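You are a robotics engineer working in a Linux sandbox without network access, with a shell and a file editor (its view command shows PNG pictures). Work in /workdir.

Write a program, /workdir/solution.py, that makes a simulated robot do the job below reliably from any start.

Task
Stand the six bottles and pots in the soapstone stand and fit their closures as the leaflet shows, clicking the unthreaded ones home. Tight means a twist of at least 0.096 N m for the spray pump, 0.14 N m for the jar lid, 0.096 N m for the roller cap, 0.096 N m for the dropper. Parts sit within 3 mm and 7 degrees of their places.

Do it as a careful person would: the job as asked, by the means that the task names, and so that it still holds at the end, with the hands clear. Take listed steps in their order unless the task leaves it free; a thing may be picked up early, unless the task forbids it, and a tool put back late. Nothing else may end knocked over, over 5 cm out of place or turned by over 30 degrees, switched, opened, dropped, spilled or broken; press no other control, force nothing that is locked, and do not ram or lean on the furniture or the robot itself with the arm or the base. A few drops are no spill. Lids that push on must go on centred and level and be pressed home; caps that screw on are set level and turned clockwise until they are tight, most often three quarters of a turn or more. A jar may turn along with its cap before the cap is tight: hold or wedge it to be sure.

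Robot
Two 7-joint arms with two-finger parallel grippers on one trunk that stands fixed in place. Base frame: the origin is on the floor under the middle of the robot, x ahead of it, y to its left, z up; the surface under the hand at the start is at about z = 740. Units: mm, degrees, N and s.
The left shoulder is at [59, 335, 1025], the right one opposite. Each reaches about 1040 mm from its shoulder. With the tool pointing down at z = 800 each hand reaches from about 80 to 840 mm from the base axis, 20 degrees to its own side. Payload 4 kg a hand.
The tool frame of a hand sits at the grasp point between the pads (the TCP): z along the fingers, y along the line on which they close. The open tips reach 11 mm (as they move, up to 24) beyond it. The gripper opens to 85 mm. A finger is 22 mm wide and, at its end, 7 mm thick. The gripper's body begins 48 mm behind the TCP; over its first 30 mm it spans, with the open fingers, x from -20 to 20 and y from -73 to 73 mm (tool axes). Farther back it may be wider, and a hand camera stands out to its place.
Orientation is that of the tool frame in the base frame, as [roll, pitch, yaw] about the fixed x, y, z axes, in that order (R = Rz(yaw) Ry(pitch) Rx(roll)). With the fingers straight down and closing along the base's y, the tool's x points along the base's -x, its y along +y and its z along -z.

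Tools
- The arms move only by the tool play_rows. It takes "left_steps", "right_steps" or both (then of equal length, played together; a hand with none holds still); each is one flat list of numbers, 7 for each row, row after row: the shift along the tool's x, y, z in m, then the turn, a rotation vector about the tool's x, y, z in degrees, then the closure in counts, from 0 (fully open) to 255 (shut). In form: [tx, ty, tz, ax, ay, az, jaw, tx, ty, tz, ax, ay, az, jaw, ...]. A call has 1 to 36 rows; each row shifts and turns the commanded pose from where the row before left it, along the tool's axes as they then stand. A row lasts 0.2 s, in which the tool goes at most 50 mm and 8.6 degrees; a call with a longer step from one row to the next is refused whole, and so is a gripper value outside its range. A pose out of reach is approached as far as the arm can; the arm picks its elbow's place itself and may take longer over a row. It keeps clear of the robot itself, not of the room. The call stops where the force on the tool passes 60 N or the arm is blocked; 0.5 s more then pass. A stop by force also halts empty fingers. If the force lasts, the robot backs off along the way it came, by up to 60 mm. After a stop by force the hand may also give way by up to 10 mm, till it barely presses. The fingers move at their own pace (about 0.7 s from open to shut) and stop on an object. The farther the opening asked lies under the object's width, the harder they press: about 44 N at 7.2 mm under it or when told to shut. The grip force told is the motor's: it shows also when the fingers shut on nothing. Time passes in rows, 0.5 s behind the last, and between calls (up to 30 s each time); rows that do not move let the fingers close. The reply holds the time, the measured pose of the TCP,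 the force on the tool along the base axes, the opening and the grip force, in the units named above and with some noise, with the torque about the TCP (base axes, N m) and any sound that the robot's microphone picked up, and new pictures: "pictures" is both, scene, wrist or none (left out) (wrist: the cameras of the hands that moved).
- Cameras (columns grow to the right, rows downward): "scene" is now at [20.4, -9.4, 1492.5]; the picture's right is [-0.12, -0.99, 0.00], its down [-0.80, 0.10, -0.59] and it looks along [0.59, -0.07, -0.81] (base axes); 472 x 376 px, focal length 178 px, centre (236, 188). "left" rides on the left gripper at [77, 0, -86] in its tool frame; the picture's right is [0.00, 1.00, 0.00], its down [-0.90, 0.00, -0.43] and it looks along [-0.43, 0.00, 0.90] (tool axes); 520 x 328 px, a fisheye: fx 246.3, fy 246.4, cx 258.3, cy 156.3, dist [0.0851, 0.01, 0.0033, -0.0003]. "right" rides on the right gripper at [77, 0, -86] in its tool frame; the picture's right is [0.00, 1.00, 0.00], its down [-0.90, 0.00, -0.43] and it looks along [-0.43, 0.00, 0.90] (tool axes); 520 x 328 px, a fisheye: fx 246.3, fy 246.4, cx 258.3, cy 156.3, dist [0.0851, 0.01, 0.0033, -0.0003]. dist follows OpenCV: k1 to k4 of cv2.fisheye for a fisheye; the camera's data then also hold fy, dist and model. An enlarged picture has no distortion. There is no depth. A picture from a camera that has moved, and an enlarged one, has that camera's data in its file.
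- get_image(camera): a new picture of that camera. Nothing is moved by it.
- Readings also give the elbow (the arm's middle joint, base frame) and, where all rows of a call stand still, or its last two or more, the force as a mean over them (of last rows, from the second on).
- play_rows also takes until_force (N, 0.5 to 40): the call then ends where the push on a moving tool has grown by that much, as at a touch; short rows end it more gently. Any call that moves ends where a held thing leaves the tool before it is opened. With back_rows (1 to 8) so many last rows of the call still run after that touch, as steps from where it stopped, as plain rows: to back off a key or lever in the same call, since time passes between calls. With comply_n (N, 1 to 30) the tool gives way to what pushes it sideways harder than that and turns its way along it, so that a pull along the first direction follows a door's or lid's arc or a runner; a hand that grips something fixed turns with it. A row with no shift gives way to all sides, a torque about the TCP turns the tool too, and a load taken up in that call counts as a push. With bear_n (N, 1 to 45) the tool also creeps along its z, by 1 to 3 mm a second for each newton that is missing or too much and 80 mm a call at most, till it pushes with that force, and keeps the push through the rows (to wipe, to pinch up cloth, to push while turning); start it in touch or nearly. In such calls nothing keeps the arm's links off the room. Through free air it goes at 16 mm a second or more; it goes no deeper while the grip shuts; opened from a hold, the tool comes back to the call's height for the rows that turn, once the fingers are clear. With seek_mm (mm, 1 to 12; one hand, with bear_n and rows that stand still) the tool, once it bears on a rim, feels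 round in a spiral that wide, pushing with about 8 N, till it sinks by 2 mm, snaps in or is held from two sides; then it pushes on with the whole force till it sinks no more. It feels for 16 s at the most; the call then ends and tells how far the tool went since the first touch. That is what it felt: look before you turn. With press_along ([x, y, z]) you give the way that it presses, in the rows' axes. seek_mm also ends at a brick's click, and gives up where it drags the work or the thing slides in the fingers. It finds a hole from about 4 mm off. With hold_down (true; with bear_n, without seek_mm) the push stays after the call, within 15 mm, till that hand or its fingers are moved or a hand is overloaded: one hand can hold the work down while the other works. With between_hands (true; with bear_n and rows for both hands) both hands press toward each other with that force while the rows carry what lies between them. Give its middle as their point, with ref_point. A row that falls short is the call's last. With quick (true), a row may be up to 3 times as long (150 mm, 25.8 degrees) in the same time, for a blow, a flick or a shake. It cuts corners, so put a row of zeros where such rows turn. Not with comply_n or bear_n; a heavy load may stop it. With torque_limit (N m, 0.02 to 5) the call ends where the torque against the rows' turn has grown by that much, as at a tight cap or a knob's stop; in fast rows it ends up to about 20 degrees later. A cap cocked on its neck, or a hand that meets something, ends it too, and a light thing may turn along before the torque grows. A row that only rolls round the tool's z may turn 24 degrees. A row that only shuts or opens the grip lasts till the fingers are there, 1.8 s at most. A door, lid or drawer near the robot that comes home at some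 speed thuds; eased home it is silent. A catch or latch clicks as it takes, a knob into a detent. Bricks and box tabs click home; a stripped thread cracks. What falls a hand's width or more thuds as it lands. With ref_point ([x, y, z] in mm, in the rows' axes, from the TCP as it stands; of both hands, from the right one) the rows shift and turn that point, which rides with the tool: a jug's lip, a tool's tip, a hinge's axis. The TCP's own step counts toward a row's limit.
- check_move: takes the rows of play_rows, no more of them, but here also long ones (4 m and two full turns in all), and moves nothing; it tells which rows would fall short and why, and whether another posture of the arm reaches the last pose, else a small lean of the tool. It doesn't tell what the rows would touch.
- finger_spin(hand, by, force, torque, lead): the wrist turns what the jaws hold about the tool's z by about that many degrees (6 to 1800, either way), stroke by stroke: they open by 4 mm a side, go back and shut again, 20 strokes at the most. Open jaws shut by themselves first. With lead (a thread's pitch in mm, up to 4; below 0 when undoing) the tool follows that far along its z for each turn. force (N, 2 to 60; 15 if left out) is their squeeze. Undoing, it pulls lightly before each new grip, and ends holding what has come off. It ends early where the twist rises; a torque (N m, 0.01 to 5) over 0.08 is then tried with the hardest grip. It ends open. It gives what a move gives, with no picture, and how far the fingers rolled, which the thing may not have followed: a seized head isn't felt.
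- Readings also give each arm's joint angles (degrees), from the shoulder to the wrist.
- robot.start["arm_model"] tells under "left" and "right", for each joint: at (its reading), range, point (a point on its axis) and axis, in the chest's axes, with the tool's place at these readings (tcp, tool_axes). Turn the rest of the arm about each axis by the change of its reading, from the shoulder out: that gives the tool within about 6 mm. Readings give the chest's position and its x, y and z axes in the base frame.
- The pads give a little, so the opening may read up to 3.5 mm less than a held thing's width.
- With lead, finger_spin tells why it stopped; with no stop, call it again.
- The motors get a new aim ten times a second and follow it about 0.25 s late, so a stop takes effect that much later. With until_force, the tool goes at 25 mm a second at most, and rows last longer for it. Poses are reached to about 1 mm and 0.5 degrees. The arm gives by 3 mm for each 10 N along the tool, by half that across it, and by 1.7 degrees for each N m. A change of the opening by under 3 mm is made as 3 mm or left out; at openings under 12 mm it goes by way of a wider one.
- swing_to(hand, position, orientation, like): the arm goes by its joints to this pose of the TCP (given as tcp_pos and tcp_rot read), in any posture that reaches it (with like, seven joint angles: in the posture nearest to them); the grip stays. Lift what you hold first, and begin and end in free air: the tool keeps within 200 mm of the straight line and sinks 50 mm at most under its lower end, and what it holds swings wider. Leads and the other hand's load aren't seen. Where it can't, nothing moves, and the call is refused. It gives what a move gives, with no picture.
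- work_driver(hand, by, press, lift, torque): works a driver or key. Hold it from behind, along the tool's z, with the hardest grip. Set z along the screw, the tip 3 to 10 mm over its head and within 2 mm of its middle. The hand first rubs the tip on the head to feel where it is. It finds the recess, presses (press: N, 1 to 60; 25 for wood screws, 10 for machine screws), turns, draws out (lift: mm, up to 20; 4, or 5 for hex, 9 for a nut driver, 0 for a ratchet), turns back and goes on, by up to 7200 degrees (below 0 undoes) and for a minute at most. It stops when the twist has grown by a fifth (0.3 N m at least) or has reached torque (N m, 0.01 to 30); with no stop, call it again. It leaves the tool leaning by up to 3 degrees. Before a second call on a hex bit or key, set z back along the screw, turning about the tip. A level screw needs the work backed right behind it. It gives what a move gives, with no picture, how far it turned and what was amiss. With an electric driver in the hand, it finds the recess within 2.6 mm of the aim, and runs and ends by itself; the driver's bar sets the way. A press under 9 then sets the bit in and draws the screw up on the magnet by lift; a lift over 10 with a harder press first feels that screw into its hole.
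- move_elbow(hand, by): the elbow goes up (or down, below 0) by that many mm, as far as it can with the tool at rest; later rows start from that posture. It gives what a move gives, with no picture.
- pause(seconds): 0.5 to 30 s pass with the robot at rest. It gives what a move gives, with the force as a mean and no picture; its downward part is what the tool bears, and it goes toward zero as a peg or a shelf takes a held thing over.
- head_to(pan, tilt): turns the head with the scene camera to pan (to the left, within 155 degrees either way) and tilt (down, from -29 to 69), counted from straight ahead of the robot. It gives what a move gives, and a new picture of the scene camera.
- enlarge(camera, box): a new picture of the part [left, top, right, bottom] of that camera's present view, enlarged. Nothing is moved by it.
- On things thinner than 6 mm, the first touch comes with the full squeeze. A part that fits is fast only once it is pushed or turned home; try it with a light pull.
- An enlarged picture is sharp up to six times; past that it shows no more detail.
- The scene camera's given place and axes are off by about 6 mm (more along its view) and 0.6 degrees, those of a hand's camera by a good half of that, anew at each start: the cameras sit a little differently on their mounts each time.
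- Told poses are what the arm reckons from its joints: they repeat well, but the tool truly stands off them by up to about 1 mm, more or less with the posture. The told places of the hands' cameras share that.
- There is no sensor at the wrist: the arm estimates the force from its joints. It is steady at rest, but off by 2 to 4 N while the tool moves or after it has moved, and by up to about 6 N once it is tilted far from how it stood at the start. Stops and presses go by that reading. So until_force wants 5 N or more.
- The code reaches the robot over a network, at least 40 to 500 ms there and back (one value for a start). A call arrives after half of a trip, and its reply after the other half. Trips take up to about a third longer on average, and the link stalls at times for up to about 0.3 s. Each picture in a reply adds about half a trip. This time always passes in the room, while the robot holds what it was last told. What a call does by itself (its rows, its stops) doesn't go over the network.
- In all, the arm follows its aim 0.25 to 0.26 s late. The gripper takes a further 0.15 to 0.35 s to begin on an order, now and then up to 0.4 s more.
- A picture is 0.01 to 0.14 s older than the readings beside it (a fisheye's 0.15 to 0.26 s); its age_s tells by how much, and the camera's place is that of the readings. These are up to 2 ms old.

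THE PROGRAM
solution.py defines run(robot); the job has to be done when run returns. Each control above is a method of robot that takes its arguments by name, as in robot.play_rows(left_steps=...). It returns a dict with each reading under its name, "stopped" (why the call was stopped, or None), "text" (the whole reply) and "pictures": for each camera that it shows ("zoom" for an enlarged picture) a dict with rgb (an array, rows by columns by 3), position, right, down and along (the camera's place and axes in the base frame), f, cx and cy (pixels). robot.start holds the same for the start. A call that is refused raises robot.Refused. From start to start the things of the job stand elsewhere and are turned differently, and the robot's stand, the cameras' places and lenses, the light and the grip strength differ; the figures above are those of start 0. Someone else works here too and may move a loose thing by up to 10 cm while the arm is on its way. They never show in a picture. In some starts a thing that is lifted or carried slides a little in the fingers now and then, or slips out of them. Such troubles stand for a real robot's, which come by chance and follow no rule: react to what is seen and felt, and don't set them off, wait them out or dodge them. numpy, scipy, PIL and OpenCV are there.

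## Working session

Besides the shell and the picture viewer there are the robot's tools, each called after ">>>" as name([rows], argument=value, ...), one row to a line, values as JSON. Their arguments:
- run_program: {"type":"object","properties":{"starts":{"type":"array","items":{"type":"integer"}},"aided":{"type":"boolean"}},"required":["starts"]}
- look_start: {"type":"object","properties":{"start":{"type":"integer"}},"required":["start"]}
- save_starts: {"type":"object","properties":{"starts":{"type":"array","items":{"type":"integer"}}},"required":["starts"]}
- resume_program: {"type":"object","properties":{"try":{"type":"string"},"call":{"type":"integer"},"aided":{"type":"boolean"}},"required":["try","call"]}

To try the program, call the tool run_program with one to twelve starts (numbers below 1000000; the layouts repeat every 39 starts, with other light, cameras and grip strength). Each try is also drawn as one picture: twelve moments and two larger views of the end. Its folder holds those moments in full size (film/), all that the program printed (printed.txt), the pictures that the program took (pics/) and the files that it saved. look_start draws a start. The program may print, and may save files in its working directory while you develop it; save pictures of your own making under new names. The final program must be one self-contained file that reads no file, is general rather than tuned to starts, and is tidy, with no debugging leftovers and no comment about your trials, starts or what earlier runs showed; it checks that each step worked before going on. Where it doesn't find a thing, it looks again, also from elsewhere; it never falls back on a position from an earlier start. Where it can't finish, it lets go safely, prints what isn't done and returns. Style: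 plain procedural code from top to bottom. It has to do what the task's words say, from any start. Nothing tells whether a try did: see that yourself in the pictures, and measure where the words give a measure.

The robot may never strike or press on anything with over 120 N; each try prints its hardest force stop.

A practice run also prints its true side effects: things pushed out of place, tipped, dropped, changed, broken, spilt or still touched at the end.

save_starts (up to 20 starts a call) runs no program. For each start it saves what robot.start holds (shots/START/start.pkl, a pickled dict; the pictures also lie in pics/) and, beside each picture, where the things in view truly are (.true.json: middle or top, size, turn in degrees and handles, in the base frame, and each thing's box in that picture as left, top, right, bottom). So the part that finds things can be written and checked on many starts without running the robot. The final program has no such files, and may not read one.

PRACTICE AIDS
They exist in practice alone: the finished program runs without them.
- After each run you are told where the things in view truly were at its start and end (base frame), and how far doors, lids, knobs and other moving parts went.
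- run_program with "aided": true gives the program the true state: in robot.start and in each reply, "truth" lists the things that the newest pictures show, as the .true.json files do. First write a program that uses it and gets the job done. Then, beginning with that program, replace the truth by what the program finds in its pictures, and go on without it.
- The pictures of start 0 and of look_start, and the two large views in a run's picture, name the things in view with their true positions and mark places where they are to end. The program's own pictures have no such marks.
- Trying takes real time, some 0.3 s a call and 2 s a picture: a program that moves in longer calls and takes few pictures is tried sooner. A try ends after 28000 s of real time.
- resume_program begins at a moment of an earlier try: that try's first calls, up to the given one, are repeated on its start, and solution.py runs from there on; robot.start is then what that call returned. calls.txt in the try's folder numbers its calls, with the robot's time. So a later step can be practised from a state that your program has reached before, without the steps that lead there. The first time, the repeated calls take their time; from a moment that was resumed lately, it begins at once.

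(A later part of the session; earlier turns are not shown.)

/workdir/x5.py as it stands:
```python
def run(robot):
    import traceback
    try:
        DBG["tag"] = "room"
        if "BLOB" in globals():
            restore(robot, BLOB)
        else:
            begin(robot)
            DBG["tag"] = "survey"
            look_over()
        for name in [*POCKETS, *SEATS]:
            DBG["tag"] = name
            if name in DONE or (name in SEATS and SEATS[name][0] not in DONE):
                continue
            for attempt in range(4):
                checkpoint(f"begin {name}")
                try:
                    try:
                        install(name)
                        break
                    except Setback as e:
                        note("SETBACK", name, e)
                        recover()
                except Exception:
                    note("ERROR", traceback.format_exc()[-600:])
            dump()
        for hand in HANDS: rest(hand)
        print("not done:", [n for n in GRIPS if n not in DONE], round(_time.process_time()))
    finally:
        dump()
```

View /tmp/a.png

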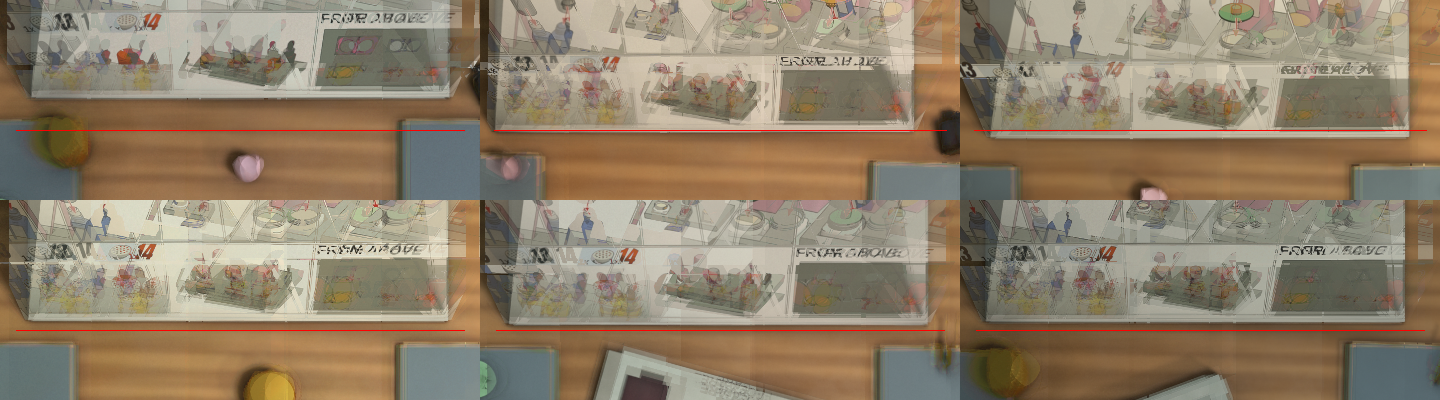

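```bash
cd /workdir && wc -l src/*.py dbg.py x5.py lib.py && cat src/a_kin.py src/b_shapes.py
```

```text
   161 src/a_kin.py
   242 src/b_shapes.py
   229 src/c_motion.py
    89 src/d_camera.py
    76 src/e_room.py
   152 src/f_edges.py
   277 src/g_find.py
   112 src/g_look.py
   177 src/h_track.py
   167 src/i_plan.py
   151 src/j_hands.py
   252 src/k_job.py
    51 dbg.py
    30 x5.py
    70 lib.py
  2236 total
import itertools

import cv2
import numpy as np
from scipy import ndimage, optimize
from scipy.spatial.transform import Rotation

HANDS = ("left", "right")
UP = np.array([0.0, 0.0, 1.0])
TABLE = 740.0
BACK = 45.0    # how far from a grip the hand comes and goes along its fingers
ARM_GIVE = np.array([0.15, 0.15, 0.3])   # mm for each newton along the tool's axes
REST = {"left": [300, 320, 1080], "right": [280, -540, 1080]}
LINK = {"clicks": 0}   # the robot, and how many clicks it has heard
NOW = {}       # its newest readings
ARMS = {}      # joint axes of each arm
CAMERAS = {}   # lens, mount and measured correction of each hand's camera
ROOM = {}      # table, walls, boards and what else stays where it is
POSES = {}     # where each loose thing was last seen
LAST = {}      # near where each lost thing was last known
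SNAGS = []     # tool poses at which a grip went wrong
HELD = {}      # hand: (part, its pose in the tool frame)
TAKEN = {}     # hand: where that part was picked up
DONE = []      # parts that are in their places
JAWS = {}      # hand: opening asked for


class Setback(Exception):
    """A step did not go as planned."""


def unit(v):
    v = np.asarray(v, float)
    return v / np.maximum(np.linalg.norm(v, axis=-1, keepdims=True), 1e-12)


def turn(vector):
    """Rotation matrix of a rotation vector in degrees."""
    return Rotation.from_rotvec(np.asarray(vector, float), degrees=True).as_matrix()


def frame(rotation, position):
    pose = np.eye(4)
    pose[:3, :3] = rotation
    pose[:3, 3] = position
    return pose


def shifted(pose, shift):
    return frame(pose[:3, :3], pose[:3, 3] + shift)


def placed(pose, points):
    return np.asarray(points, float) @ pose[:3, :3].T + pose[:3, 3]


def inverse(pose):
    return frame(pose[:3, :3].T, -pose[:3, :3].T @ pose[:3, 3])


def angle_between(a, b):
    return float(np.degrees(np.arccos(np.clip(unit(a) @ unit(b), -1, 1))))


def turn_between(a, b):
    return Rotation.from_matrix(a[:3, :3].T @ b[:3, :3]).as_rotvec(degrees=True)


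def hand_down(yaw, lean=0.0):
    """Fingers down, camera toward the heading yaw; a positive lean raises the camera's side."""
    return turn([0, 0, yaw]) @ turn([0, -lean, 0]) @ np.diag([1.0, -1.0, -1.0])


def learn_arms(start):
    chest = np.array(start["chest position"], float)
    axes = np.array(start["chest axes"], float)
    for hand in HANDS:
        model = start["arm_model"][hand]
        ARMS[hand] = {"at": np.array(model["at"], float), "range": np.array(model["range"], float),
                      "point": np.array(model["point"]) @ axes + chest,
                      "axis": unit(np.array(model["axis"]) @ axes),
                      "tcp": np.array(model["tcp"]) @ axes + chest,
                      "tool": (np.array(model["tool_axes"]) @ axes).T}


def forward(hand, joints):
    """Joint points, joint axes, TCP and tool axes for a batch of joint readings."""
    arm = ARMS[hand]
    count = len(joints)
    rotation = np.tile(np.eye(3), (count, 1, 1))
    shift = np.zeros((count, 3))
    points, axes = np.zeros((count, 7, 3)), np.zeros((count, 7, 3))
    change = np.radians(joints - arm["at"])
    for i in range(7):
        x, y, z = arm["axis"][i]
        cross = np.array([[0, -z, y], [z, 0, -x], [-y, x, 0]])
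        points[:, i] = rotation @ arm["point"][i] + shift
        axes[:, i] = rotation @ arm["axis"][i]
        angle = change[:, i, None, None]
        rotation = rotation @ (np.eye(3) + np.sin(angle) * cross + (1 - np.cos(angle)) * (cross @ cross))
        shift = points[:, i] - rotation @ arm["point"][i]
    return points, axes, rotation @ arm["tcp"] + shift, rotation @ arm["tool"]


def solve_joints(hand, poses, joints, rounds=12, free=np.ones(7)):
    """Least-change joint angles for a batch of tool poses, and what each misses by."""
    joints = np.array(joints, float)
    for _ in range(rounds):
        points, axes, tcp, tool = forward(hand, joints)
        twist = Rotation.from_matrix(poses[:, :3, :3] @ tool.transpose(0, 2, 1)).as_rotvec()
        error = np.concatenate([(poses[:, :3, 3] - tcp) / 300, twist], axis=1)
        miss = 300 * np.linalg.norm(error, axis=1)
        if miss.max() < 0.2:
            break
        jacobian = np.concatenate([np.cross(axes, tcp[:, None] - points) / 300, axes], axis=2) * free[:, None]
        gram = jacobian.transpose(0, 2, 1) @ jacobian + 1e-3 * np.eye(6)
        step = (jacobian @ np.linalg.solve(gram, error[..., None]))[..., 0]
        joints += np.degrees(step / np.maximum(1, np.abs(step).max(axis=1, keepdims=True) / 0.6))
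        joints[:, 3] = np.maximum(joints[:, 3], 3)
    return joints, miss


def postures(hand, poses, swivel):
    """Elbow-up joint angles for a batch of tool poses, once for each way that the wrist can bend."""
    arm = ARMS[hand]
    upper, lower, end = np.linalg.norm(np.diff([*arm["point"][[1, 3, 5]], arm["tcp"]], axis=0), axis=1)
    wrist = poses[:, :3, 3] - poses[:, :3, 2] * end
    out = wrist - arm["point"][1]
    span = np.linalg.norm(out, axis=1)
    bend = np.arccos(np.clip((span ** 2 - upper ** 2 - lower ** 2) / (2 * upper * lower), -0.9, 0.99))
    ahead, aside = (lower * np.sin(bend) * part(np.radians(swivel)) for part in (np.cos, np.sin))
    along = upper + lower * np.cos(bend)
    joints = np.zeros((len(poses), 7))
    joints[:, 1] = np.arccos(np.clip(out[:, 2] / np.hypot(along, ahead), -1, 1)) - np.arctan2(ahead, along)
    outward = along * np.sin(joints[:, 1]) + ahead * np.cos(joints[:, 1])
    joints[:, 0] = np.arctan2(out[:, 1], out[:, 0]) + np.arctan2(aside, outward)
    joints[:, 2], joints[:, 3] = np.radians(swivel), bend
    joints = np.degrees(joints)
    joints[:, [0, 2]] *= np.sign(arm["axis"][0, 2])
    axes, _, tool = forward(hand, joints)[1:]
    basis = np.stack([np.cross(axes[:, 5], axes[:, 4]), axes[:, 5], axes[:, 4]], axis=2)
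    rest = basis.transpose(0, 2, 1) @ poses[:, :3, :3] @ tool.transpose(0, 2, 1) @ basis
    joints[:, 4:] = np.degrees([np.arctan2(rest[:, 1, 2], rest[:, 0, 2]), np.arccos(np.clip(rest[:, 2, 2], -1, 1)),
                                np.arctan2(rest[:, 2, 1], -rest[:, 2, 0])]).T
    joints, miss = solve_joints(hand, poses, joints, 5, np.array([1.0, 1, 0, 1, 1, 1, 1]))
    both = np.array([joints, joints * [1, 1, 1, 1, 1, -1, 1] + [0, 0, 0, 0, 180, 0, 180]])
    both = (both + 180) % 360 - 180
    return both, np.where(miss < 1, joint_room(hand, both), -1)


def joint_room(hand, joints):
    """Degrees left to the nearest joint limit."""
    low, high = ARMS[hand]["range"].T
    return np.minimum(joints - low, high - joints).min(axis=-1)


def tool_poses(hand, joints):
    tcp, tool = forward(hand, joints)[2:]
    poses = np.tile(np.eye(4), (len(joints), 1, 1))
    poses[:, :3, :3], poses[:, :3, 3] = tool, tcp
    return poses


def bottle(half, shoulder, neck, height):
    """Outline of a square bottle as rings (height, half width, corner radius)."""
    corner = 0.48 * half
    return [(0, half - 2, corner - 1), (2, half, corner), (shoulder - 4.5, half, corner),
            (shoulder - 1.3, half - 1.4, corner), (shoulder, neck, neck), (height, neck, neck)]


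def lathed(*profile):
    """Outline of a round thing from (height, radius) pairs."""
    return [(z, r, r) for z, r in profile]


PARTS = {
    "almond oil bottle": dict(rings=bottle(16, 54.5, 8.6, 68), mouth=(68, 6)),
    "roller bottle": dict(rings=bottle(13, 59.5, 8.1, 72), mouth=(72, 6)),
    "rose water bottle": dict(rings=bottle(18, 72.5, 8.6, 86), mouth=(86, 6)),
    "powder shaker": dict(rings=bottle(21, 51, 16.7, 62), mouth=(62, 14.3)),
    "kohl pot": dict(rings=bottle(15, 32, 7.7, 40), mouth=(40, 4.1)),
    "cream jar": dict(rings=bottle(24, 23.7, 21.2, 34), mouth=(34, 18)),
    "spray pump": dict(rings=lathed((0, 1.5), (54, 1.5), (59, 4.3), (62, 4.3), (62, 13), (77.3, 13), (79.5, 11),
                                    (79.5, 10), (85, 10), (86, 9), (86, 2), (94, 2))),
    "spray nozzle": dict(rings=lathed((0, 7.5), (12.5, 7.5), (14, 6.2)), mouth=(0, 3)),
    "spray cap": dict(rings=lathed((0, 13), (24, 13), (26, 11.3)), mouth=(0, 11)),
    "roller ball insert": dict(rings=lathed((0, 4.3), (1.5, 5.7), (7, 5.7), (7, 8.5), (9.5, 8.5), (9.5, 7.25),
                                            (16.5, 7.25), (18.3, 5.5), (18.3, 4.2), (20, 3), (21, 0.8))),
    "roller cap": dict(rings=lathed((0, 11.8), (28.3, 11.8), (30, 10.3)), mouth=(0, 10)),
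    "dropper": dict(rings=lathed((0, 1.5), (10, 3.2), (46, 3.2), (46, 12.4), (62, 12.4), (64, 10.5), (64, 8),
                                 (66, 8), (68, 6.3), (82, 7), (88.5, 5), (90, 3))),
    "inner disc": dict(rings=lathed((0, 17), (3, 18), (3, 20.5), (5, 20.5), (5, 5.8), (13, 5.8), (14, 5))),
    "jar lid": dict(rings=lathed((0, 25), (22, 25), (24, 23.3)), mouth=(0, 22.5)),
    "kohl stick": dict(rings=lathed((0, 1.1), (2, 1.5), (20, 1.5), (24, 3.6), (28, 3.6), (28, 7.2), (41, 7.2),
                                    (44.5, 4), (49.5, 5), (55, 0.3))),
    "sifter": dict(rings=lathed((0, 13), (1.5, 14), (6, 14), (6, 17), (13, 17), (14, 16.2))),
    "shaker cap": dict(rings=lathed((0, 21), (20, 21), (22, 19.4)), mouth=(0, 18)),
}
SLEEVES = {"long sleeve": (78, 8.8, 4.7), "middle sleeve": (62, 8.6, 4), "short sleeve": (32, 8, 4),
           "ring": (10, 10.2, 6.2)}
PARTS.update({name: dict(rings=lathed((0, radius), (high, radius)), mouth=(high, bore))
              for name, (high, radius, bore) in SLEEVES.items()})

# A colour is a stretch between two tints, taken against the stand's, and a tolerance.
WHITE = (0.01, 0.07, 0.06, -0.02, 0.05)
GOLD = (0.08, -0.62, 0.3, -1.0, 0.1)
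WOOD = (0.12, -0.2, 0.22, -0.36, 0.06)
COLOURS = {"almond oil bottle": (0.45, -0.3, 0.6, -0.9, 0.08), "roller bottle": (-0.12, 0.45, -0.45, 0.85, 0.15),
           "rose water bottle": (0.4, 0.18, 0.62, 0.28, 0.08), "powder shaker": (0.17, -0.7, 0.4, -1.8, 0.12),
           "kohl pot": (0, 0.1, 0.04, 0.03, 0.12), "cream jar": (0.02, 0.05, 0.07, -0.15, 0.05), "spray pump": WHITE,
           "spray nozzle": (0.85, 0.36, 1.35, 0.65, 0.13), "spray cap": (0.17, 0.13, 0.25, 0.09, 0.05),
           "roller ball insert": WHITE, "roller cap": (-0.08, 0.1, 0.08, -0.02, 0.06), "dropper": (0, 0.1, 0.04, 0.03, 0.12),
           "inner disc": (-0.22, -0.15, -0.36, -0.27, 0.06), "jar lid": GOLD, "kohl stick": GOLD, "sifter": WHITE,
           "shaker cap": (0.42, -0.3, 0.75, -0.9, 0.09), "label": (0.03, -0.08, 0.14, -0.22, 0.07),
           **dict.fromkeys(SLEEVES, WOOD)}
LABELLED = ("almond oil bottle", "roller bottle", "rose water bottle", "powder shaker", "kohl pot")
DARK = ("kohl pot", "dropper")
MIRRORING = ("roller cap",)
SLEEVED = {"spray pump": "long sleeve", "dropper": "middle sleeve", "kohl stick": "short sleeve", "roller ball insert": "ring"}
POCKETS = {"almond oil bottle": (82, 38), "roller bottle": (0, 38), "rose water bottle": (-82, 38),
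           "powder shaker": (82, -30), "kohl pot": (0, -30), "cream jar": (-82, -30)}
# Stretches along its axis by which each part may be gripped.
GRIPS = {"almond oil bottle": [(2, 50), (56, 68)], "roller bottle": [(2, 55), (61, 72)],
         "rose water bottle": [(2, 68), (74, 86)], "powder shaker": [(2, 46), (53, 62)],
         "kohl pot": [(2, 27), (33, 40)], "cream jar": [(2, 19), (25, 34)], "spray pump": [(62, 77)],
         "spray nozzle": [(0, 12.5)], "spray cap": [(0, 24)], "roller ball insert": [(7, 16.5)],
         "roller cap": [(0, 28)], "dropper": [(46, 62)], "inner disc": [(5.5, 13), (1, 5)], "jar lid": [(0, 22)],
         "kohl stick": [(28, 41)], "sifter": [(6, 13)], "shaker cap": [(0, 20)]}
# In the leaflet's order: what each closure goes on, its height on that when home, and its twist in N m if threaded.
SEATS = {"spray pump": ("rose water bottle", 11.5, 0.096), "spray nozzle": ("spray pump", 87, 0),
         "spray cap": ("spray pump", 79, 0), "roller ball insert": ("roller bottle", 65, 0),
         "roller cap": ("roller bottle", 61, 0.096), "dropper": ("almond oil bottle", 9, 0.096),
         "inner disc": ("cream jar", 30.5, 0), "jar lid": ("cream jar", 24.5, 0.14), "kohl stick": ("kohl pot", 12, 0),
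         "sifter": ("powder shaker", 56, 0), "shaker cap": ("powder shaker", 51.5, 0)}
STAND = {"half": (125, 70), "high": 23, "depth": 13}
BOARD = {"half": (150, 140), "high": 10, "rim": 4}
LEAFLET = {"high": 310, "lean": 12}


def prism(pose, half_x, half_y, low, high, corner=0.0):
    """A rounded box along a pose's z, as one row: axes, centre, half sizes, corner radius."""
    centre = placed(pose, [0, 0, (low + high) / 2])
    return np.r_[pose[:3, :3].ravel(), centre, half_x, half_y, (high - low) / 2, corner]


def prism_distance(points, prisms):
    """Signed distances of points (..., n, 3) from prisms (..., 16)."""
    axes = prisms[..., :9].reshape(prisms.shape[:-1] + (3, 3))
    local = np.abs((points - prisms[..., None, 9:12]) @ axes) - prisms[..., None, 12:15]
    corner = prisms[..., None, 15]
    x, y, z = local[..., 0] + corner, local[..., 1] + corner, local[..., 2]
    side = np.hypot(np.maximum(x, 0), np.maximum(y, 0)) + np.minimum(np.maximum(x, y), 0) - corner
    return np.hypot(np.maximum(side, 0), np.maximum(z, 0)) + np.minimum(np.maximum(side, z), 0)


def blocked(points, directions, prisms, margin=0.0):
    """Which rays from points along directions run into one of the prisms."""
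    if len(prisms) == 0:
        return np.zeros(len(points), bool)
    axes, half = prisms[:, :9].reshape(-1, 3, 3), prisms[:, None, 12:15] + margin
    start, way = (points - prisms[:, None, 9:12]) @ axes, directions @ axes + 1e-9
    ends = (-half - start) / way, (half - start) / way
    near, far = np.minimum(*ends).max(axis=2), np.maximum(*ends).min(axis=2)
    radius = (np.linalg.norm(prisms[:, 12:14] - prisms[:, 15:], axis=1) + prisms[:, 15] + margin)[:, None]
    start, way = start[..., :2], way[..., :2]
    speed = (way * way).sum(axis=2) + 1e-12
    middle = -(start * way).sum(axis=2) / speed
    spread = middle ** 2 - ((start * start).sum(axis=2) - radius ** 2) / speed
    chord = np.sqrt(np.maximum(spread, 0))
    near, far = np.maximum(np.maximum(near, middle - chord), 0), np.minimum(np.minimum(far, middle + chord), 1)
    return ((spread > 0) & (far > near)).any(axis=0)


def part_prisms(name, pose):
    if name == "stand":
        return [prism(pose, *STAND["half"], -STAND["high"], 0)]
    stack = []
    rings = PARTS[name]["rings"]
    for below, above in zip(rings[:-1], rings[1:]):
        _, half, corner = max(below, above, key=lambda ring: ring[1])
        if above[0] - below[0] < 0.1:
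            continue
        if stack and abs(stack[-1][2] - half) < 1.7:
            stack[-1][1:] = [above[0], *max(stack[-1][2:], [half, corner])]
        else:
            stack.append([below[0], above[0], half, corner])
    return [prism(pose, half, half, low, high, corner) for low, high, half, corner in stack]


def ring_points(rings):
    """Points round each ring, the outward directions there and the length that each point stands for."""
    rings = np.array(rings, float)
    flat, corner = (rings[:, 1] - rings[:, 2])[:, None, None], rings[:, 2, None, None]
    square = flat.max() > 0
    bends = np.radians(np.linspace(0, 90, 6) if square else np.arange(0, 90, 7.5))
    outward, offsets = np.c_[np.cos(bends), np.sin(bends)], np.ones((len(bends), 2))
    if square:
        outward = np.r_[outward, np.tile([0, 1], (6, 1))]
        offsets = np.r_[offsets, np.c_[np.linspace(1, -1, 8)[1:-1], np.ones(6)]]
    quarters = [turn([0, 0, 90 * k])[:2, :2].T for k in range(4)]
    outward, offsets = (np.concatenate([rows @ quarter for quarter in quarters]) for rows in (outward, offsets))
    level = np.broadcast_to(rings[:, 0, None, None], (len(rings), len(outward), 1))
    points = np.concatenate([flat * offsets + corner * outward, level], axis=2)
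    lengths = np.linalg.norm(np.roll(points, 1, axis=1) - np.roll(points, -1, axis=1), axis=2) / 2
    return points, np.c_[outward, np.zeros(len(outward))], lengths


def prepare_shape(shape):
    """Add to a shape the surface points and normals that drawing and fitting it need."""
    rings = np.array(shape["rings"], float)
    points, outward, lengths = ring_points(rings)
    rise = np.diff(points, axis=0)
    sides = unit(outward * rise[..., 2:] - UP * (rise * outward).sum(axis=2, keepdims=True))
    cap = np.broadcast_to(UP, (1,) + outward.shape)
    shape.update(rings=rings, points=points, outward=outward, lengths=lengths, height=rings[-1, 0],
                 normals=np.concatenate([-cap, sides, cap]), radius=rings[:, 1].max(),
                 square=bool((rings[:, 1] > rings[:, 2]).any()))
    fine = np.arange(0.25, shape["height"], 0.5)
    shape["middle"] = UP * np.average(fine, weights=np.interp(fine, rings[:, 0], rings[:, 1]) ** 2)
    below, above = shape["normals"][:-1], shape["normals"][1:]
    shape["folds"] = np.degrees(np.arctan2(above[..., 2], (above * outward).sum(axis=2))
                                - np.arctan2(below[..., 2], (below * outward).sum(axis=2)))
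    hull = cv2.convexHull(np.r_[rings[:, [1, 0]], rings[:, [1, 0]] * [-1, 1]].astype(np.float32))[:, 0]
    shape["rests"] = [float(np.degrees(np.arctan2(run[1], run[0]))) for at, run in zip(hull, np.roll(hull, -1, axis=0) - hull)
                      if run[1] >= 0 and run @ run > 30 and 0.15 < (shape["middle"][1:] - at) @ run / (run @ run) < 0.9]
    shape["extent"] = np.linalg.norm(points - shape["middle"], axis=2).max()
    levels = np.linspace(0.03, 0.97, 14) * shape["height"]
    slices = np.stack([levels] + [np.interp(levels, rings[:, 0], rings[:, k]) for k in (1, 2)], axis=1)
    shape["skin"] = np.concatenate([points[:, ::4], ring_points(slices)[0][:, ::4]]).reshape(-1, 3)
    shape["core"] = np.array([prism(np.eye(4), half - 0.3, half - 0.3, a[0] + 0.2, b[0] - 0.2, corner - 0.3)
                              for a, b in zip(rings[:-1], rings[1:]) if b[0] - a[0] > 0.5
                              for half, corner in [min(a[1:], b[1:], key=lambda ring: ring[0])]])


def tip_reach(opening):
    """How far the fingertips stand out beyond the TCP at an opening."""
    return np.sqrt(57.5 ** 2 - (opening / 2 - 5.7) ** 2) - 33


def box_points(pose, half_x, half_y, low, high):
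    steps = np.linspace(-1, 1, 6)
    grid = np.stack(np.meshgrid(steps, steps, steps), axis=-1).reshape(-1, 3)
    shell = grid[np.abs(grid).max(axis=1) == 1]
    return placed(pose, shell * [half_x, half_y, (high - low) / 2] + [0, 0, (low + high) / 2])


def link_box(start, end, half_x, half_y):
    """A finger link between two points (y, z) of the tool frame."""
    run = np.subtract(end, start)
    rotation = turn([np.degrees(np.arctan2(-run[0], run[1])), 0, 0])
    return frame(rotation, [0, *start]), half_x, half_y, -half_y, np.linalg.norm(run) + half_y


def gripper_boxes(opening):
    """The hand in its tool frame as boxes; the first four are the fingers' ends."""
    tip, gap = tip_reach(opening), opening / 2
    swing = np.radians(43) * (1 - opening / 85.3)
    knuckle = np.array([30.6 + 31.8 * np.cos(swing - 0.13), -83.5 + 31.8 * np.sin(swing - 0.13)])
    boxes = []
    for half_x, near, far, low, high in ((11, 0, 7.3, -38, 0), (7, 7, 14, -38, -4), (12, 1, 20, -52, -37)):
        boxes += [(frame(np.eye(3), [0, side * (gap + (near + far) / 2), tip]), half_x, (far - near) / 2, low, high)
                  for side in (1, -1)]
    for side in (np.array([1, 1]), np.array([-1, 1])):
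        boxes.append(link_box(knuckle * side, [gap + 25.5, tip - 51] * side, 15, 7))
        boxes.append(link_box([13.2, -77.5] * side, [gap + 7.5, tip - 44.5] * side, 19.5, 6.5))
        boxes.append((frame(np.eye(3), [0, 22 * side[0], 0]), 16, 22, -98, -47))
    for yaw in (0, 45, 90, 135):
        boxes.append((frame(turn([0, 0, yaw]), [0, 0, 0]), 37, 15, -150, -97))
    boxes.append((frame(np.eye(3), [-44, 0, 0]), 12, 17, -122, -78))
    boxes.append((frame(turn([0, -25.4, 0]), [81, 0, -99]), 14, 14, -14, 14))
    boxes.append((frame(np.eye(3), [52, 0, 0]), 18, 6, -128, -100))
    boxes += [(frame(np.eye(3), [57, y, 0]), 23, 24, -164, -136) for y in (-23, 23)]
    return boxes


def nearest(poses, clusters, prisms, far=30.0):
    """Least distance, up to far, between prisms and each cluster of points carried by each pose."""
    gaps = np.full((len(poses), len(clusters)), far)
    centres = clusters.mean(axis=1)
    radii = np.linalg.norm(clusters - centres[:, None], axis=2).max(axis=1)
    reach = (np.linalg.norm(centres, axis=1) + radii).max()
    prisms = prisms[prism_distance(poses[:, :3, 3], prisms).min(axis=1) < reach + far]
    if len(prisms):
        middles = (centres @ poses[:, :3, :3].transpose(0, 2, 1) + poses[:, None, :3, 3]).reshape(-1, 3)
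        rough = prism_distance(middles, prisms).reshape(len(prisms), len(poses), -1) - radii
        which, pose, cluster = np.nonzero(rough < far)
        for at in range(0, len(which), 2000):
            w, p, c = which[at:at + 2000], pose[at:at + 2000], cluster[at:at + 2000]
            points = clusters[c] @ poses[p, :3, :3].transpose(0, 2, 1) + poses[p, None, :3, 3]
            np.minimum.at(gaps, (p, c), prism_distance(points, prisms[w]).min(axis=1))
    return gaps


def hand_points(opening):
    return np.array([box_points(*box) for box in gripper_boxes(opening)])


def arm_balls(hand, joints):
    """Centres of a chain of balls that fills the arm from the shoulder to the gripper."""
    points = forward(hand, np.asarray(joints, float))[0]
    corners = points[:, [1, 3, 5, 6]]
    return np.concatenate([corners[:, i, None] + np.linspace(0, 1, count)[:, None] *
                           (corners[:, i + 1] - corners[:, i])[:, None] for i, count in enumerate((9, 9, 6))], axis=1)
```

```bash
cd /workdir && cat src/c_motion.py src/d_camera.py
```

```text
def call(control, **arguments):
    try:
        reply = getattr(LINK["robot"], control)(**arguments)
    except LINK["robot"].Refused as refusal:
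        raise Setback(f"{control} was refused: {refusal}")
    NOW.update(reply)
    LINK["clicks"] += any(line.startswith("heard") and ("snap" in line or "click" in line)
                          for line in reply["text"].splitlines())
    return reply


def tool(hand):
    return frame(Rotation.from_euler("xyz", NOW[hand + "_tcp_rot"], degrees=True).as_matrix(), NOW[hand + "_tcp_pos"])


def angles(hand):
    return np.array(NOW[hand + "_joint angles"], float)


def width(hand):
    return float(np.clip(NOW[hand + "_gripper_width"], 0, 85))


def other(hand):
    return HANDS[hand == "left"]


def arm_prisms(hand):
    """An arm with a wide berth round it, for the other arm to keep away from."""
    points = forward(hand, angles(hand)[None])[0][0]
    corners = [*points[[1, 3, 5]], tool(hand)[:3, 3]]
    rows = []
    for start, end, radius in zip(corners[:-1], corners[1:], (85, 85, 125)):
        axes = Rotation.align_vectors([end - start], [UP])[0].as_matrix()
        rows.append(prism(frame(axes, start), radius, radius, -60, np.linalg.norm(end - start) + 45, radius))
    return rows


def obstacles(hand=None, skip=()):
    """All that is in the way, with the other arm if a hand is named."""
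    rows = [row for name, row in ROOM["fixtures"].items() if name not in skip] + (arm_prisms(other(hand)) if hand else [])
    for name, pose in POSES.items():
        if name not in skip:
            rows += part_prisms(name, pose)
    return np.array(rows)


def part_clusters(name, pose):
    skin = PARTS[name]["skin"]
    thirds = np.array_split(skin[np.argsort(skin[:, 2], kind="stable")], 3)
    return placed(pose, [third[np.linspace(0, len(third) - 1, 152).astype(int)] for third in thirds])


def carried(hand):
    """Clusters of points on the hand and on what it holds, in the tool frame."""
    clusters = hand_points(width(hand))
    return np.concatenate([clusters, part_clusters(*HELD[hand])]) if hand in HELD else clusters


def arm_gaps(hand, joints, prisms):
    balls = arm_balls(hand, joints)
    prisms = prisms[prisms[:, 12:15].max(axis=1) > 25]
    gaps = prism_distance(balls.reshape(-1, 3), prisms).min(axis=0).reshape(len(joints), -1)
    return gaps.min(axis=1) - 50


def path_gaps(hand, joints, prisms):
    gaps = nearest(tool_poses(hand, joints), carried(hand), prisms).min(axis=1)
    return np.minimum(gaps, arm_gaps(hand, joints, prisms) - 8)


def best_postures(hand, poses, near, prisms):
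    """For each tool pose the handiest joint angles and a cost, which is infinite out of reach."""
    poses = np.asarray(poses)
    best, cost = np.zeros((len(poses), 7)), np.full(len(poses), np.inf)
    for swivel in (0, 22, -22, 45, -45, 70, -70):
        todo = np.nonzero(cost > abs(swivel) / 30)[0]
        for joints, room in zip(*postures(hand, poses[todo], swivel)) if len(todo) else ():
            gap = np.full(len(todo), -1.0)
            if (room > 6).any():
                gap[room > 6] = arm_gaps(hand, joints[room > 6], prisms)
            price = (abs(swivel) / 30 + np.abs(joints - near).max(axis=1) / 120 + np.maximum(0, 20 - room) / 7
                     + np.maximum(0, 45 - gap) / 12 + np.maximum(0, 20 - np.abs(joints[:, 5])) / 12
                     + np.maximum(0, 32 - joints[:, 3]) / 6)
            better = (gap > 20) & (joints[:, 3] > 18) & (price < cost[todo])
            best[todo[better]], cost[todo[better]] = joints[better], price[better]
    return best, cost


def between(start, end, step=10.0, angle=4.0):
    """Poses along the straight way from start to end, both included."""
    twist, shift = turn_between(start, end), end[:3, 3] - start[:3, 3]
    count = int(max(1, np.ceil(np.linalg.norm(shift) / step), np.ceil(np.linalg.norm(twist) / angle)))
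    return np.array([frame(start[:3, :3] @ turn(twist * share), start[:3, 3] + shift * share)
                     for share in np.linspace(0, 1, count + 1)])


def follow(hand, joints, start, end):
    """The joint angles that rows from start to end will pass through, or None where the arm can't follow."""
    path = [np.asarray(joints, float)]
    least = min(2, joint_room(hand, path[0]) - 1.5)
    for pose in between(start, end, 12, 5)[1:]:
        joints, miss = solve_joints(hand, pose[None], path[-1][None], 6)
        if miss[0] > 1 or joint_room(hand, joints[0]) < least or joints[0, 3] < min(12, path[0][3] - 1):
            return None
        path.append(joints[0])


def play(hand, rows, **options):
    """Play rows of shift (mm) and turn (degrees); returns the last reply."""
    counts = int(round(np.clip(255 * (1 - JAWS[hand] / 85), 0, 255)))
    for at in range(0, len(rows), 36):
        steps = [float(x) for row in rows[at:at + 36] for x in (*np.divide(row[:3], 1000), *row[3:], counts)]
        reply = call("play_rows", **{hand + "_steps": steps}, **options)
        if reply["stopped"]:
            break
    return reply


def rows_between(start, end, step, angle):
    poses = between(start, end, step, angle)
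    return [[*(inverse(a) @ b)[:3, 3], *turn_between(a, b)] for a, b in zip(poses[:-1], poses[1:])]


def check_arrival(hand, goal, reply):
    if reply["stopped"] or np.linalg.norm(tool(hand)[:3, 3] - goal[:3, 3]) > 4 or \
            np.linalg.norm(turn_between(tool(hand), goal)) > 3:
        raise Setback(f"the {hand} hand did not get there: {reply['stopped']}")


def glide(hand, goal, step=40.0, angle=8.0):
    check_arrival(hand, goal, play(hand, rows_between(tool(hand), goal, step, angle)))


def feel(hand, goal, force, step=4.0):
    """Go straight toward a goal; True if something was touched on the way. The hand is left at ease."""
    if play(hand, rows_between(tool(hand), goal, step, 2), until_force=force)["stopped"]:
        return True
    short = (inverse(tool(hand)) @ goal)[:3, 3]
    if np.linalg.norm(short) > 1.5:
        play(hand, rows_between(goal, tool(hand), step, 2))
    return np.linalg.norm(short) > 1.5


def set_jaws(hand, opening):
    JAWS[hand] = opening
    return play(hand, [np.zeros(6)])


def swing(hand, joints, goal):
    """Go by the joints, in pieces so short that the arm keeps to the way that was checked."""
    start = angles(hand)
    pieces = int(np.abs(joints - start)[:6].max() // 70) + 1
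    for share in np.arange(1, pieces + 1) / pieces:
        like = start + share * (joints - start)
        pose = goal if share == 1 else tool_poses(hand, like[None])[0]
        try:
            reply = call("swing_to", hand=hand, position=pose[:3, 3].tolist(), like=like.tolist(),
                         orientation=Rotation.from_matrix(pose[:3, :3]).as_euler("xyz", True).tolist())
        except Setback:
            note("REFUSED", angles(hand), like)
            way = [tool(hand), *tool_poses(hand, np.linspace(angles(hand), like, 7)[1:-1]), pose]
            reply = play(hand, [row for a, b in zip(way[:-1], way[1:]) for row in rows_between(a, b, 30, 6)], until_force=25)
            note("ROWS", angles(hand), reply["stopped"])
        check_arrival(hand, pose, reply)


def joint_line(hand, start, end):
    coarse = tool_poses(hand, np.linspace(start, end, 9))[:, :3, 3]
    length = np.linalg.norm(np.diff(coarse, axis=0), axis=1).sum() + 2.5 * np.abs(end - start).max()
    return np.linspace(start, end, int(length / 12) + 2)


def route(hand, joints, start, goal, posture, prisms):
    """Legs (pose, joint angles or None for a straight line) that lead clear of everything, or None."""
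    ends = path_gaps(hand, np.array([joints, posture]), prisms)
    margins = np.minimum(ends - 1.5, 12)
    straight = follow(hand, joints, start, goal) if np.abs(posture - joints).max() < 60 else None
    if straight is not None and np.abs(straight[-1] - posture).max() < 14 and \
            path_gaps(hand, straight, prisms).min() > max(margins.min(), 5):
        return [(goal, None)]
    for rise in (0, 50, 110, 180, 260):
        level = min(start[2, 3], goal[2, 3]) + rise
        tops = [shifted(pose, UP * max(0, level - pose[2, 3])) for pose in (start, goal)]
        lifts = [follow(hand, *leg) for leg in zip((joints, posture), (start, goal), tops)]
        if any(lift is None or path_gaps(hand, lift, prisms).min() < margin for lift, margin in zip(lifts, margins)):
            continue
        if path_gaps(hand, joint_line(hand, lifts[0][-1], lifts[1][-1]), prisms).min() > 12:
            return [(tops[0], None), (tops[1], lifts[1][-1]), (goal, None)]
    return None


def travel(hand, goal, posture=None):
    """Bring the hand to a pose in free air without touching anything."""
    prisms = obstacles(hand)
    if posture is None:
        posture, cost = (row[0] for row in best_postures(hand, [goal], angles(hand), prisms))
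        if not np.isfinite(cost):
            raise Setback(f"the {hand} hand can't reach {goal[:3, 3].round()}")
    legs = route(hand, angles(hand), tool(hand), goal, posture, prisms)
    side = 1 if hand == "left" else -1
    for stop in [frame(hand_down(yaw), [420, side * y, 1080]) for y in (130, 260) for yaw in (0, 90, -90)]:
        if legs is None:
            middle = postures(hand, stop[None], 0)[0][0, 0]
            halves = [route(hand, angles(hand), tool(hand), stop, middle, prisms),
                      route(hand, middle, stop, goal, posture, prisms)]
            legs = None if None in halves else halves[0] + halves[1]
    if legs is None:
        raise Setback(f"the {hand} hand has no free way to {goal[:3, 3].round()}")
    for pose, joints in legs:
        if joints is not None:
            swing(hand, joints, pose)
        elif np.linalg.norm(pose[:3, 3] - tool(hand)[:3, 3]) > 2 or np.linalg.norm(turn_between(pose, tool(hand))) > 1:
            glide(hand, pose)


def rest(hand):
    """Take an arm out of the way, to its own side."""
    goal = frame(hand_down(0, -10), REST[hand])
    if np.linalg.norm(tool(hand)[:3, 3] - goal[:3, 3]) > 20:
        travel(hand, goal)


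def engage(hand):
    """Make room for a hand to work."""
    rest(other(hand))


def camera_pose(picture):
    left, _, right = np.linalg.svd(np.stack([picture["right"], picture["down"], picture["along"]], axis=1))
    return frame(left @ right, picture["position"])


def learn_cameras(start):
    for hand in HANDS:
        picture = start["pictures"][hand]
        CAMERAS[hand] = {"mount": inverse(tool(hand)) @ camera_pose(picture), "fix": np.eye(4),
                         "f": np.array([picture["f"], picture["fy"]]), "dist": np.array(picture["dist"], float),
                         "centre": np.array([picture["cx"], picture["cy"]]), "size": picture["rgb"].shape[1::-1]}


def make_view(picture, hand=None):
    view = {"rgb": picture["rgb"], "f": picture["f"], "centre": np.array([picture["cx"], picture["cy"]]),
            "told": camera_pose(picture), "pose": camera_pose(picture), "hand": hand}
    if hand:
        view.update(pose=view["told"] @ CAMERAS[hand]["fix"], tool=tool(hand), opening=width(hand),
                    held=HELD.get(hand))
    return view


def project(view, points):
    local = (points - view["pose"][:3, 3]) @ view["pose"][:3, :3]
    return view["centre"] + view["f"] * local[..., :2] / np.maximum(local[..., 2:], 1)


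def inside(view, pixels, border=2):
    return ((pixels > border) & (pixels < np.array(view["rgb"].shape[1::-1]) - border)).all(axis=-1)


def sample(image, pixels, border=cv2.BORDER_REPLICATE):
    """The image's values at an array of pixel places."""
    flat = (pixels.reshape(-1, 2) - 0.5).astype(np.float32)
    grid = np.concatenate([flat, np.zeros((1024 - len(flat) % 1024, 2), np.float32)]).reshape(-1, 1024, 2)
    values = cv2.remap(image, grid, None, cv2.INTER_LINEAR, borderMode=border)
    return values.reshape((-1,) + image.shape[2:])[:len(flat)].reshape(pixels.shape[:-1] + image.shape[2:])


def snap(hand, box):
    return make_view(call("enlarge", camera=hand, box=[int(round(x)) for x in box])["pictures"]["zoom"], hand)


def lens_pixels(hand, points):
    """Where the hand's camera shows points that are given in the tool frame."""
    camera = CAMERAS[hand]
    local = placed(inverse(camera["mount"] @ camera["fix"]), points)
    angle = np.arctan2(np.linalg.norm(local[..., :2], axis=-1), local[..., 2])
    bent = angle * np.polyval([*camera["dist"][::-1], 1], angle ** 2)
    return camera["centre"] + camera["f"] * unit(local[..., :2]) * bent[..., None]


def photograph(hand, points):
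    """An enlarged picture of the hand's camera that just takes in some points."""
    camera = CAMERAS[hand]
    pixels = lens_pixels(hand, placed(inverse(tool(hand)), points))
    half = np.clip(np.ptp(pixels, axis=0).max() / 2, 36, 150)
    middle = np.clip((pixels.min(axis=0) + pixels.max(axis=0)) / 2, half + 1, np.array(camera["size"]) - half - 1)
    return snap(hand, [*(middle - half), *(middle + half)])


def settle():
    call("pause", seconds=0.5)


def ball(centre, radius):
    return centre + radius * np.r_[np.eye(3), -np.eye(3)]


def viewpoint(hand, target, distance, yaw, lean):
    """The tool pose at which the camera faces a target from some distance."""
    camera = frame(hand_down(yaw, lean), [0, 0, 0]) @ CAMERAS[hand]["mount"]
    return frame(hand_down(yaw, lean), target - distance * camera[:3, 2] - camera[:3, 3])


def colours(view):
    """Brightness and two colour differences, a little smoothed, in sixteenths."""
    if "colours" not in view:
        mix = np.array([[0.3, 0.4, 0.3], [0.9, -0.9, 0], [0.45, 0.45, -0.9]], np.float32)
        view["colours"] = cv2.GaussianBlur(view["rgb"].astype(np.float32) @ (16 * mix.T), (0, 0), 0.8).astype(np.int16)
    return view["colours"]


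def tint(rgb):
    """Log ratios red to green and blue to green."""
    logs = np.log(np.asarray(rgb, np.float32) + 6)
    return logs[..., [0, 2]] - logs[..., 1:2]
```

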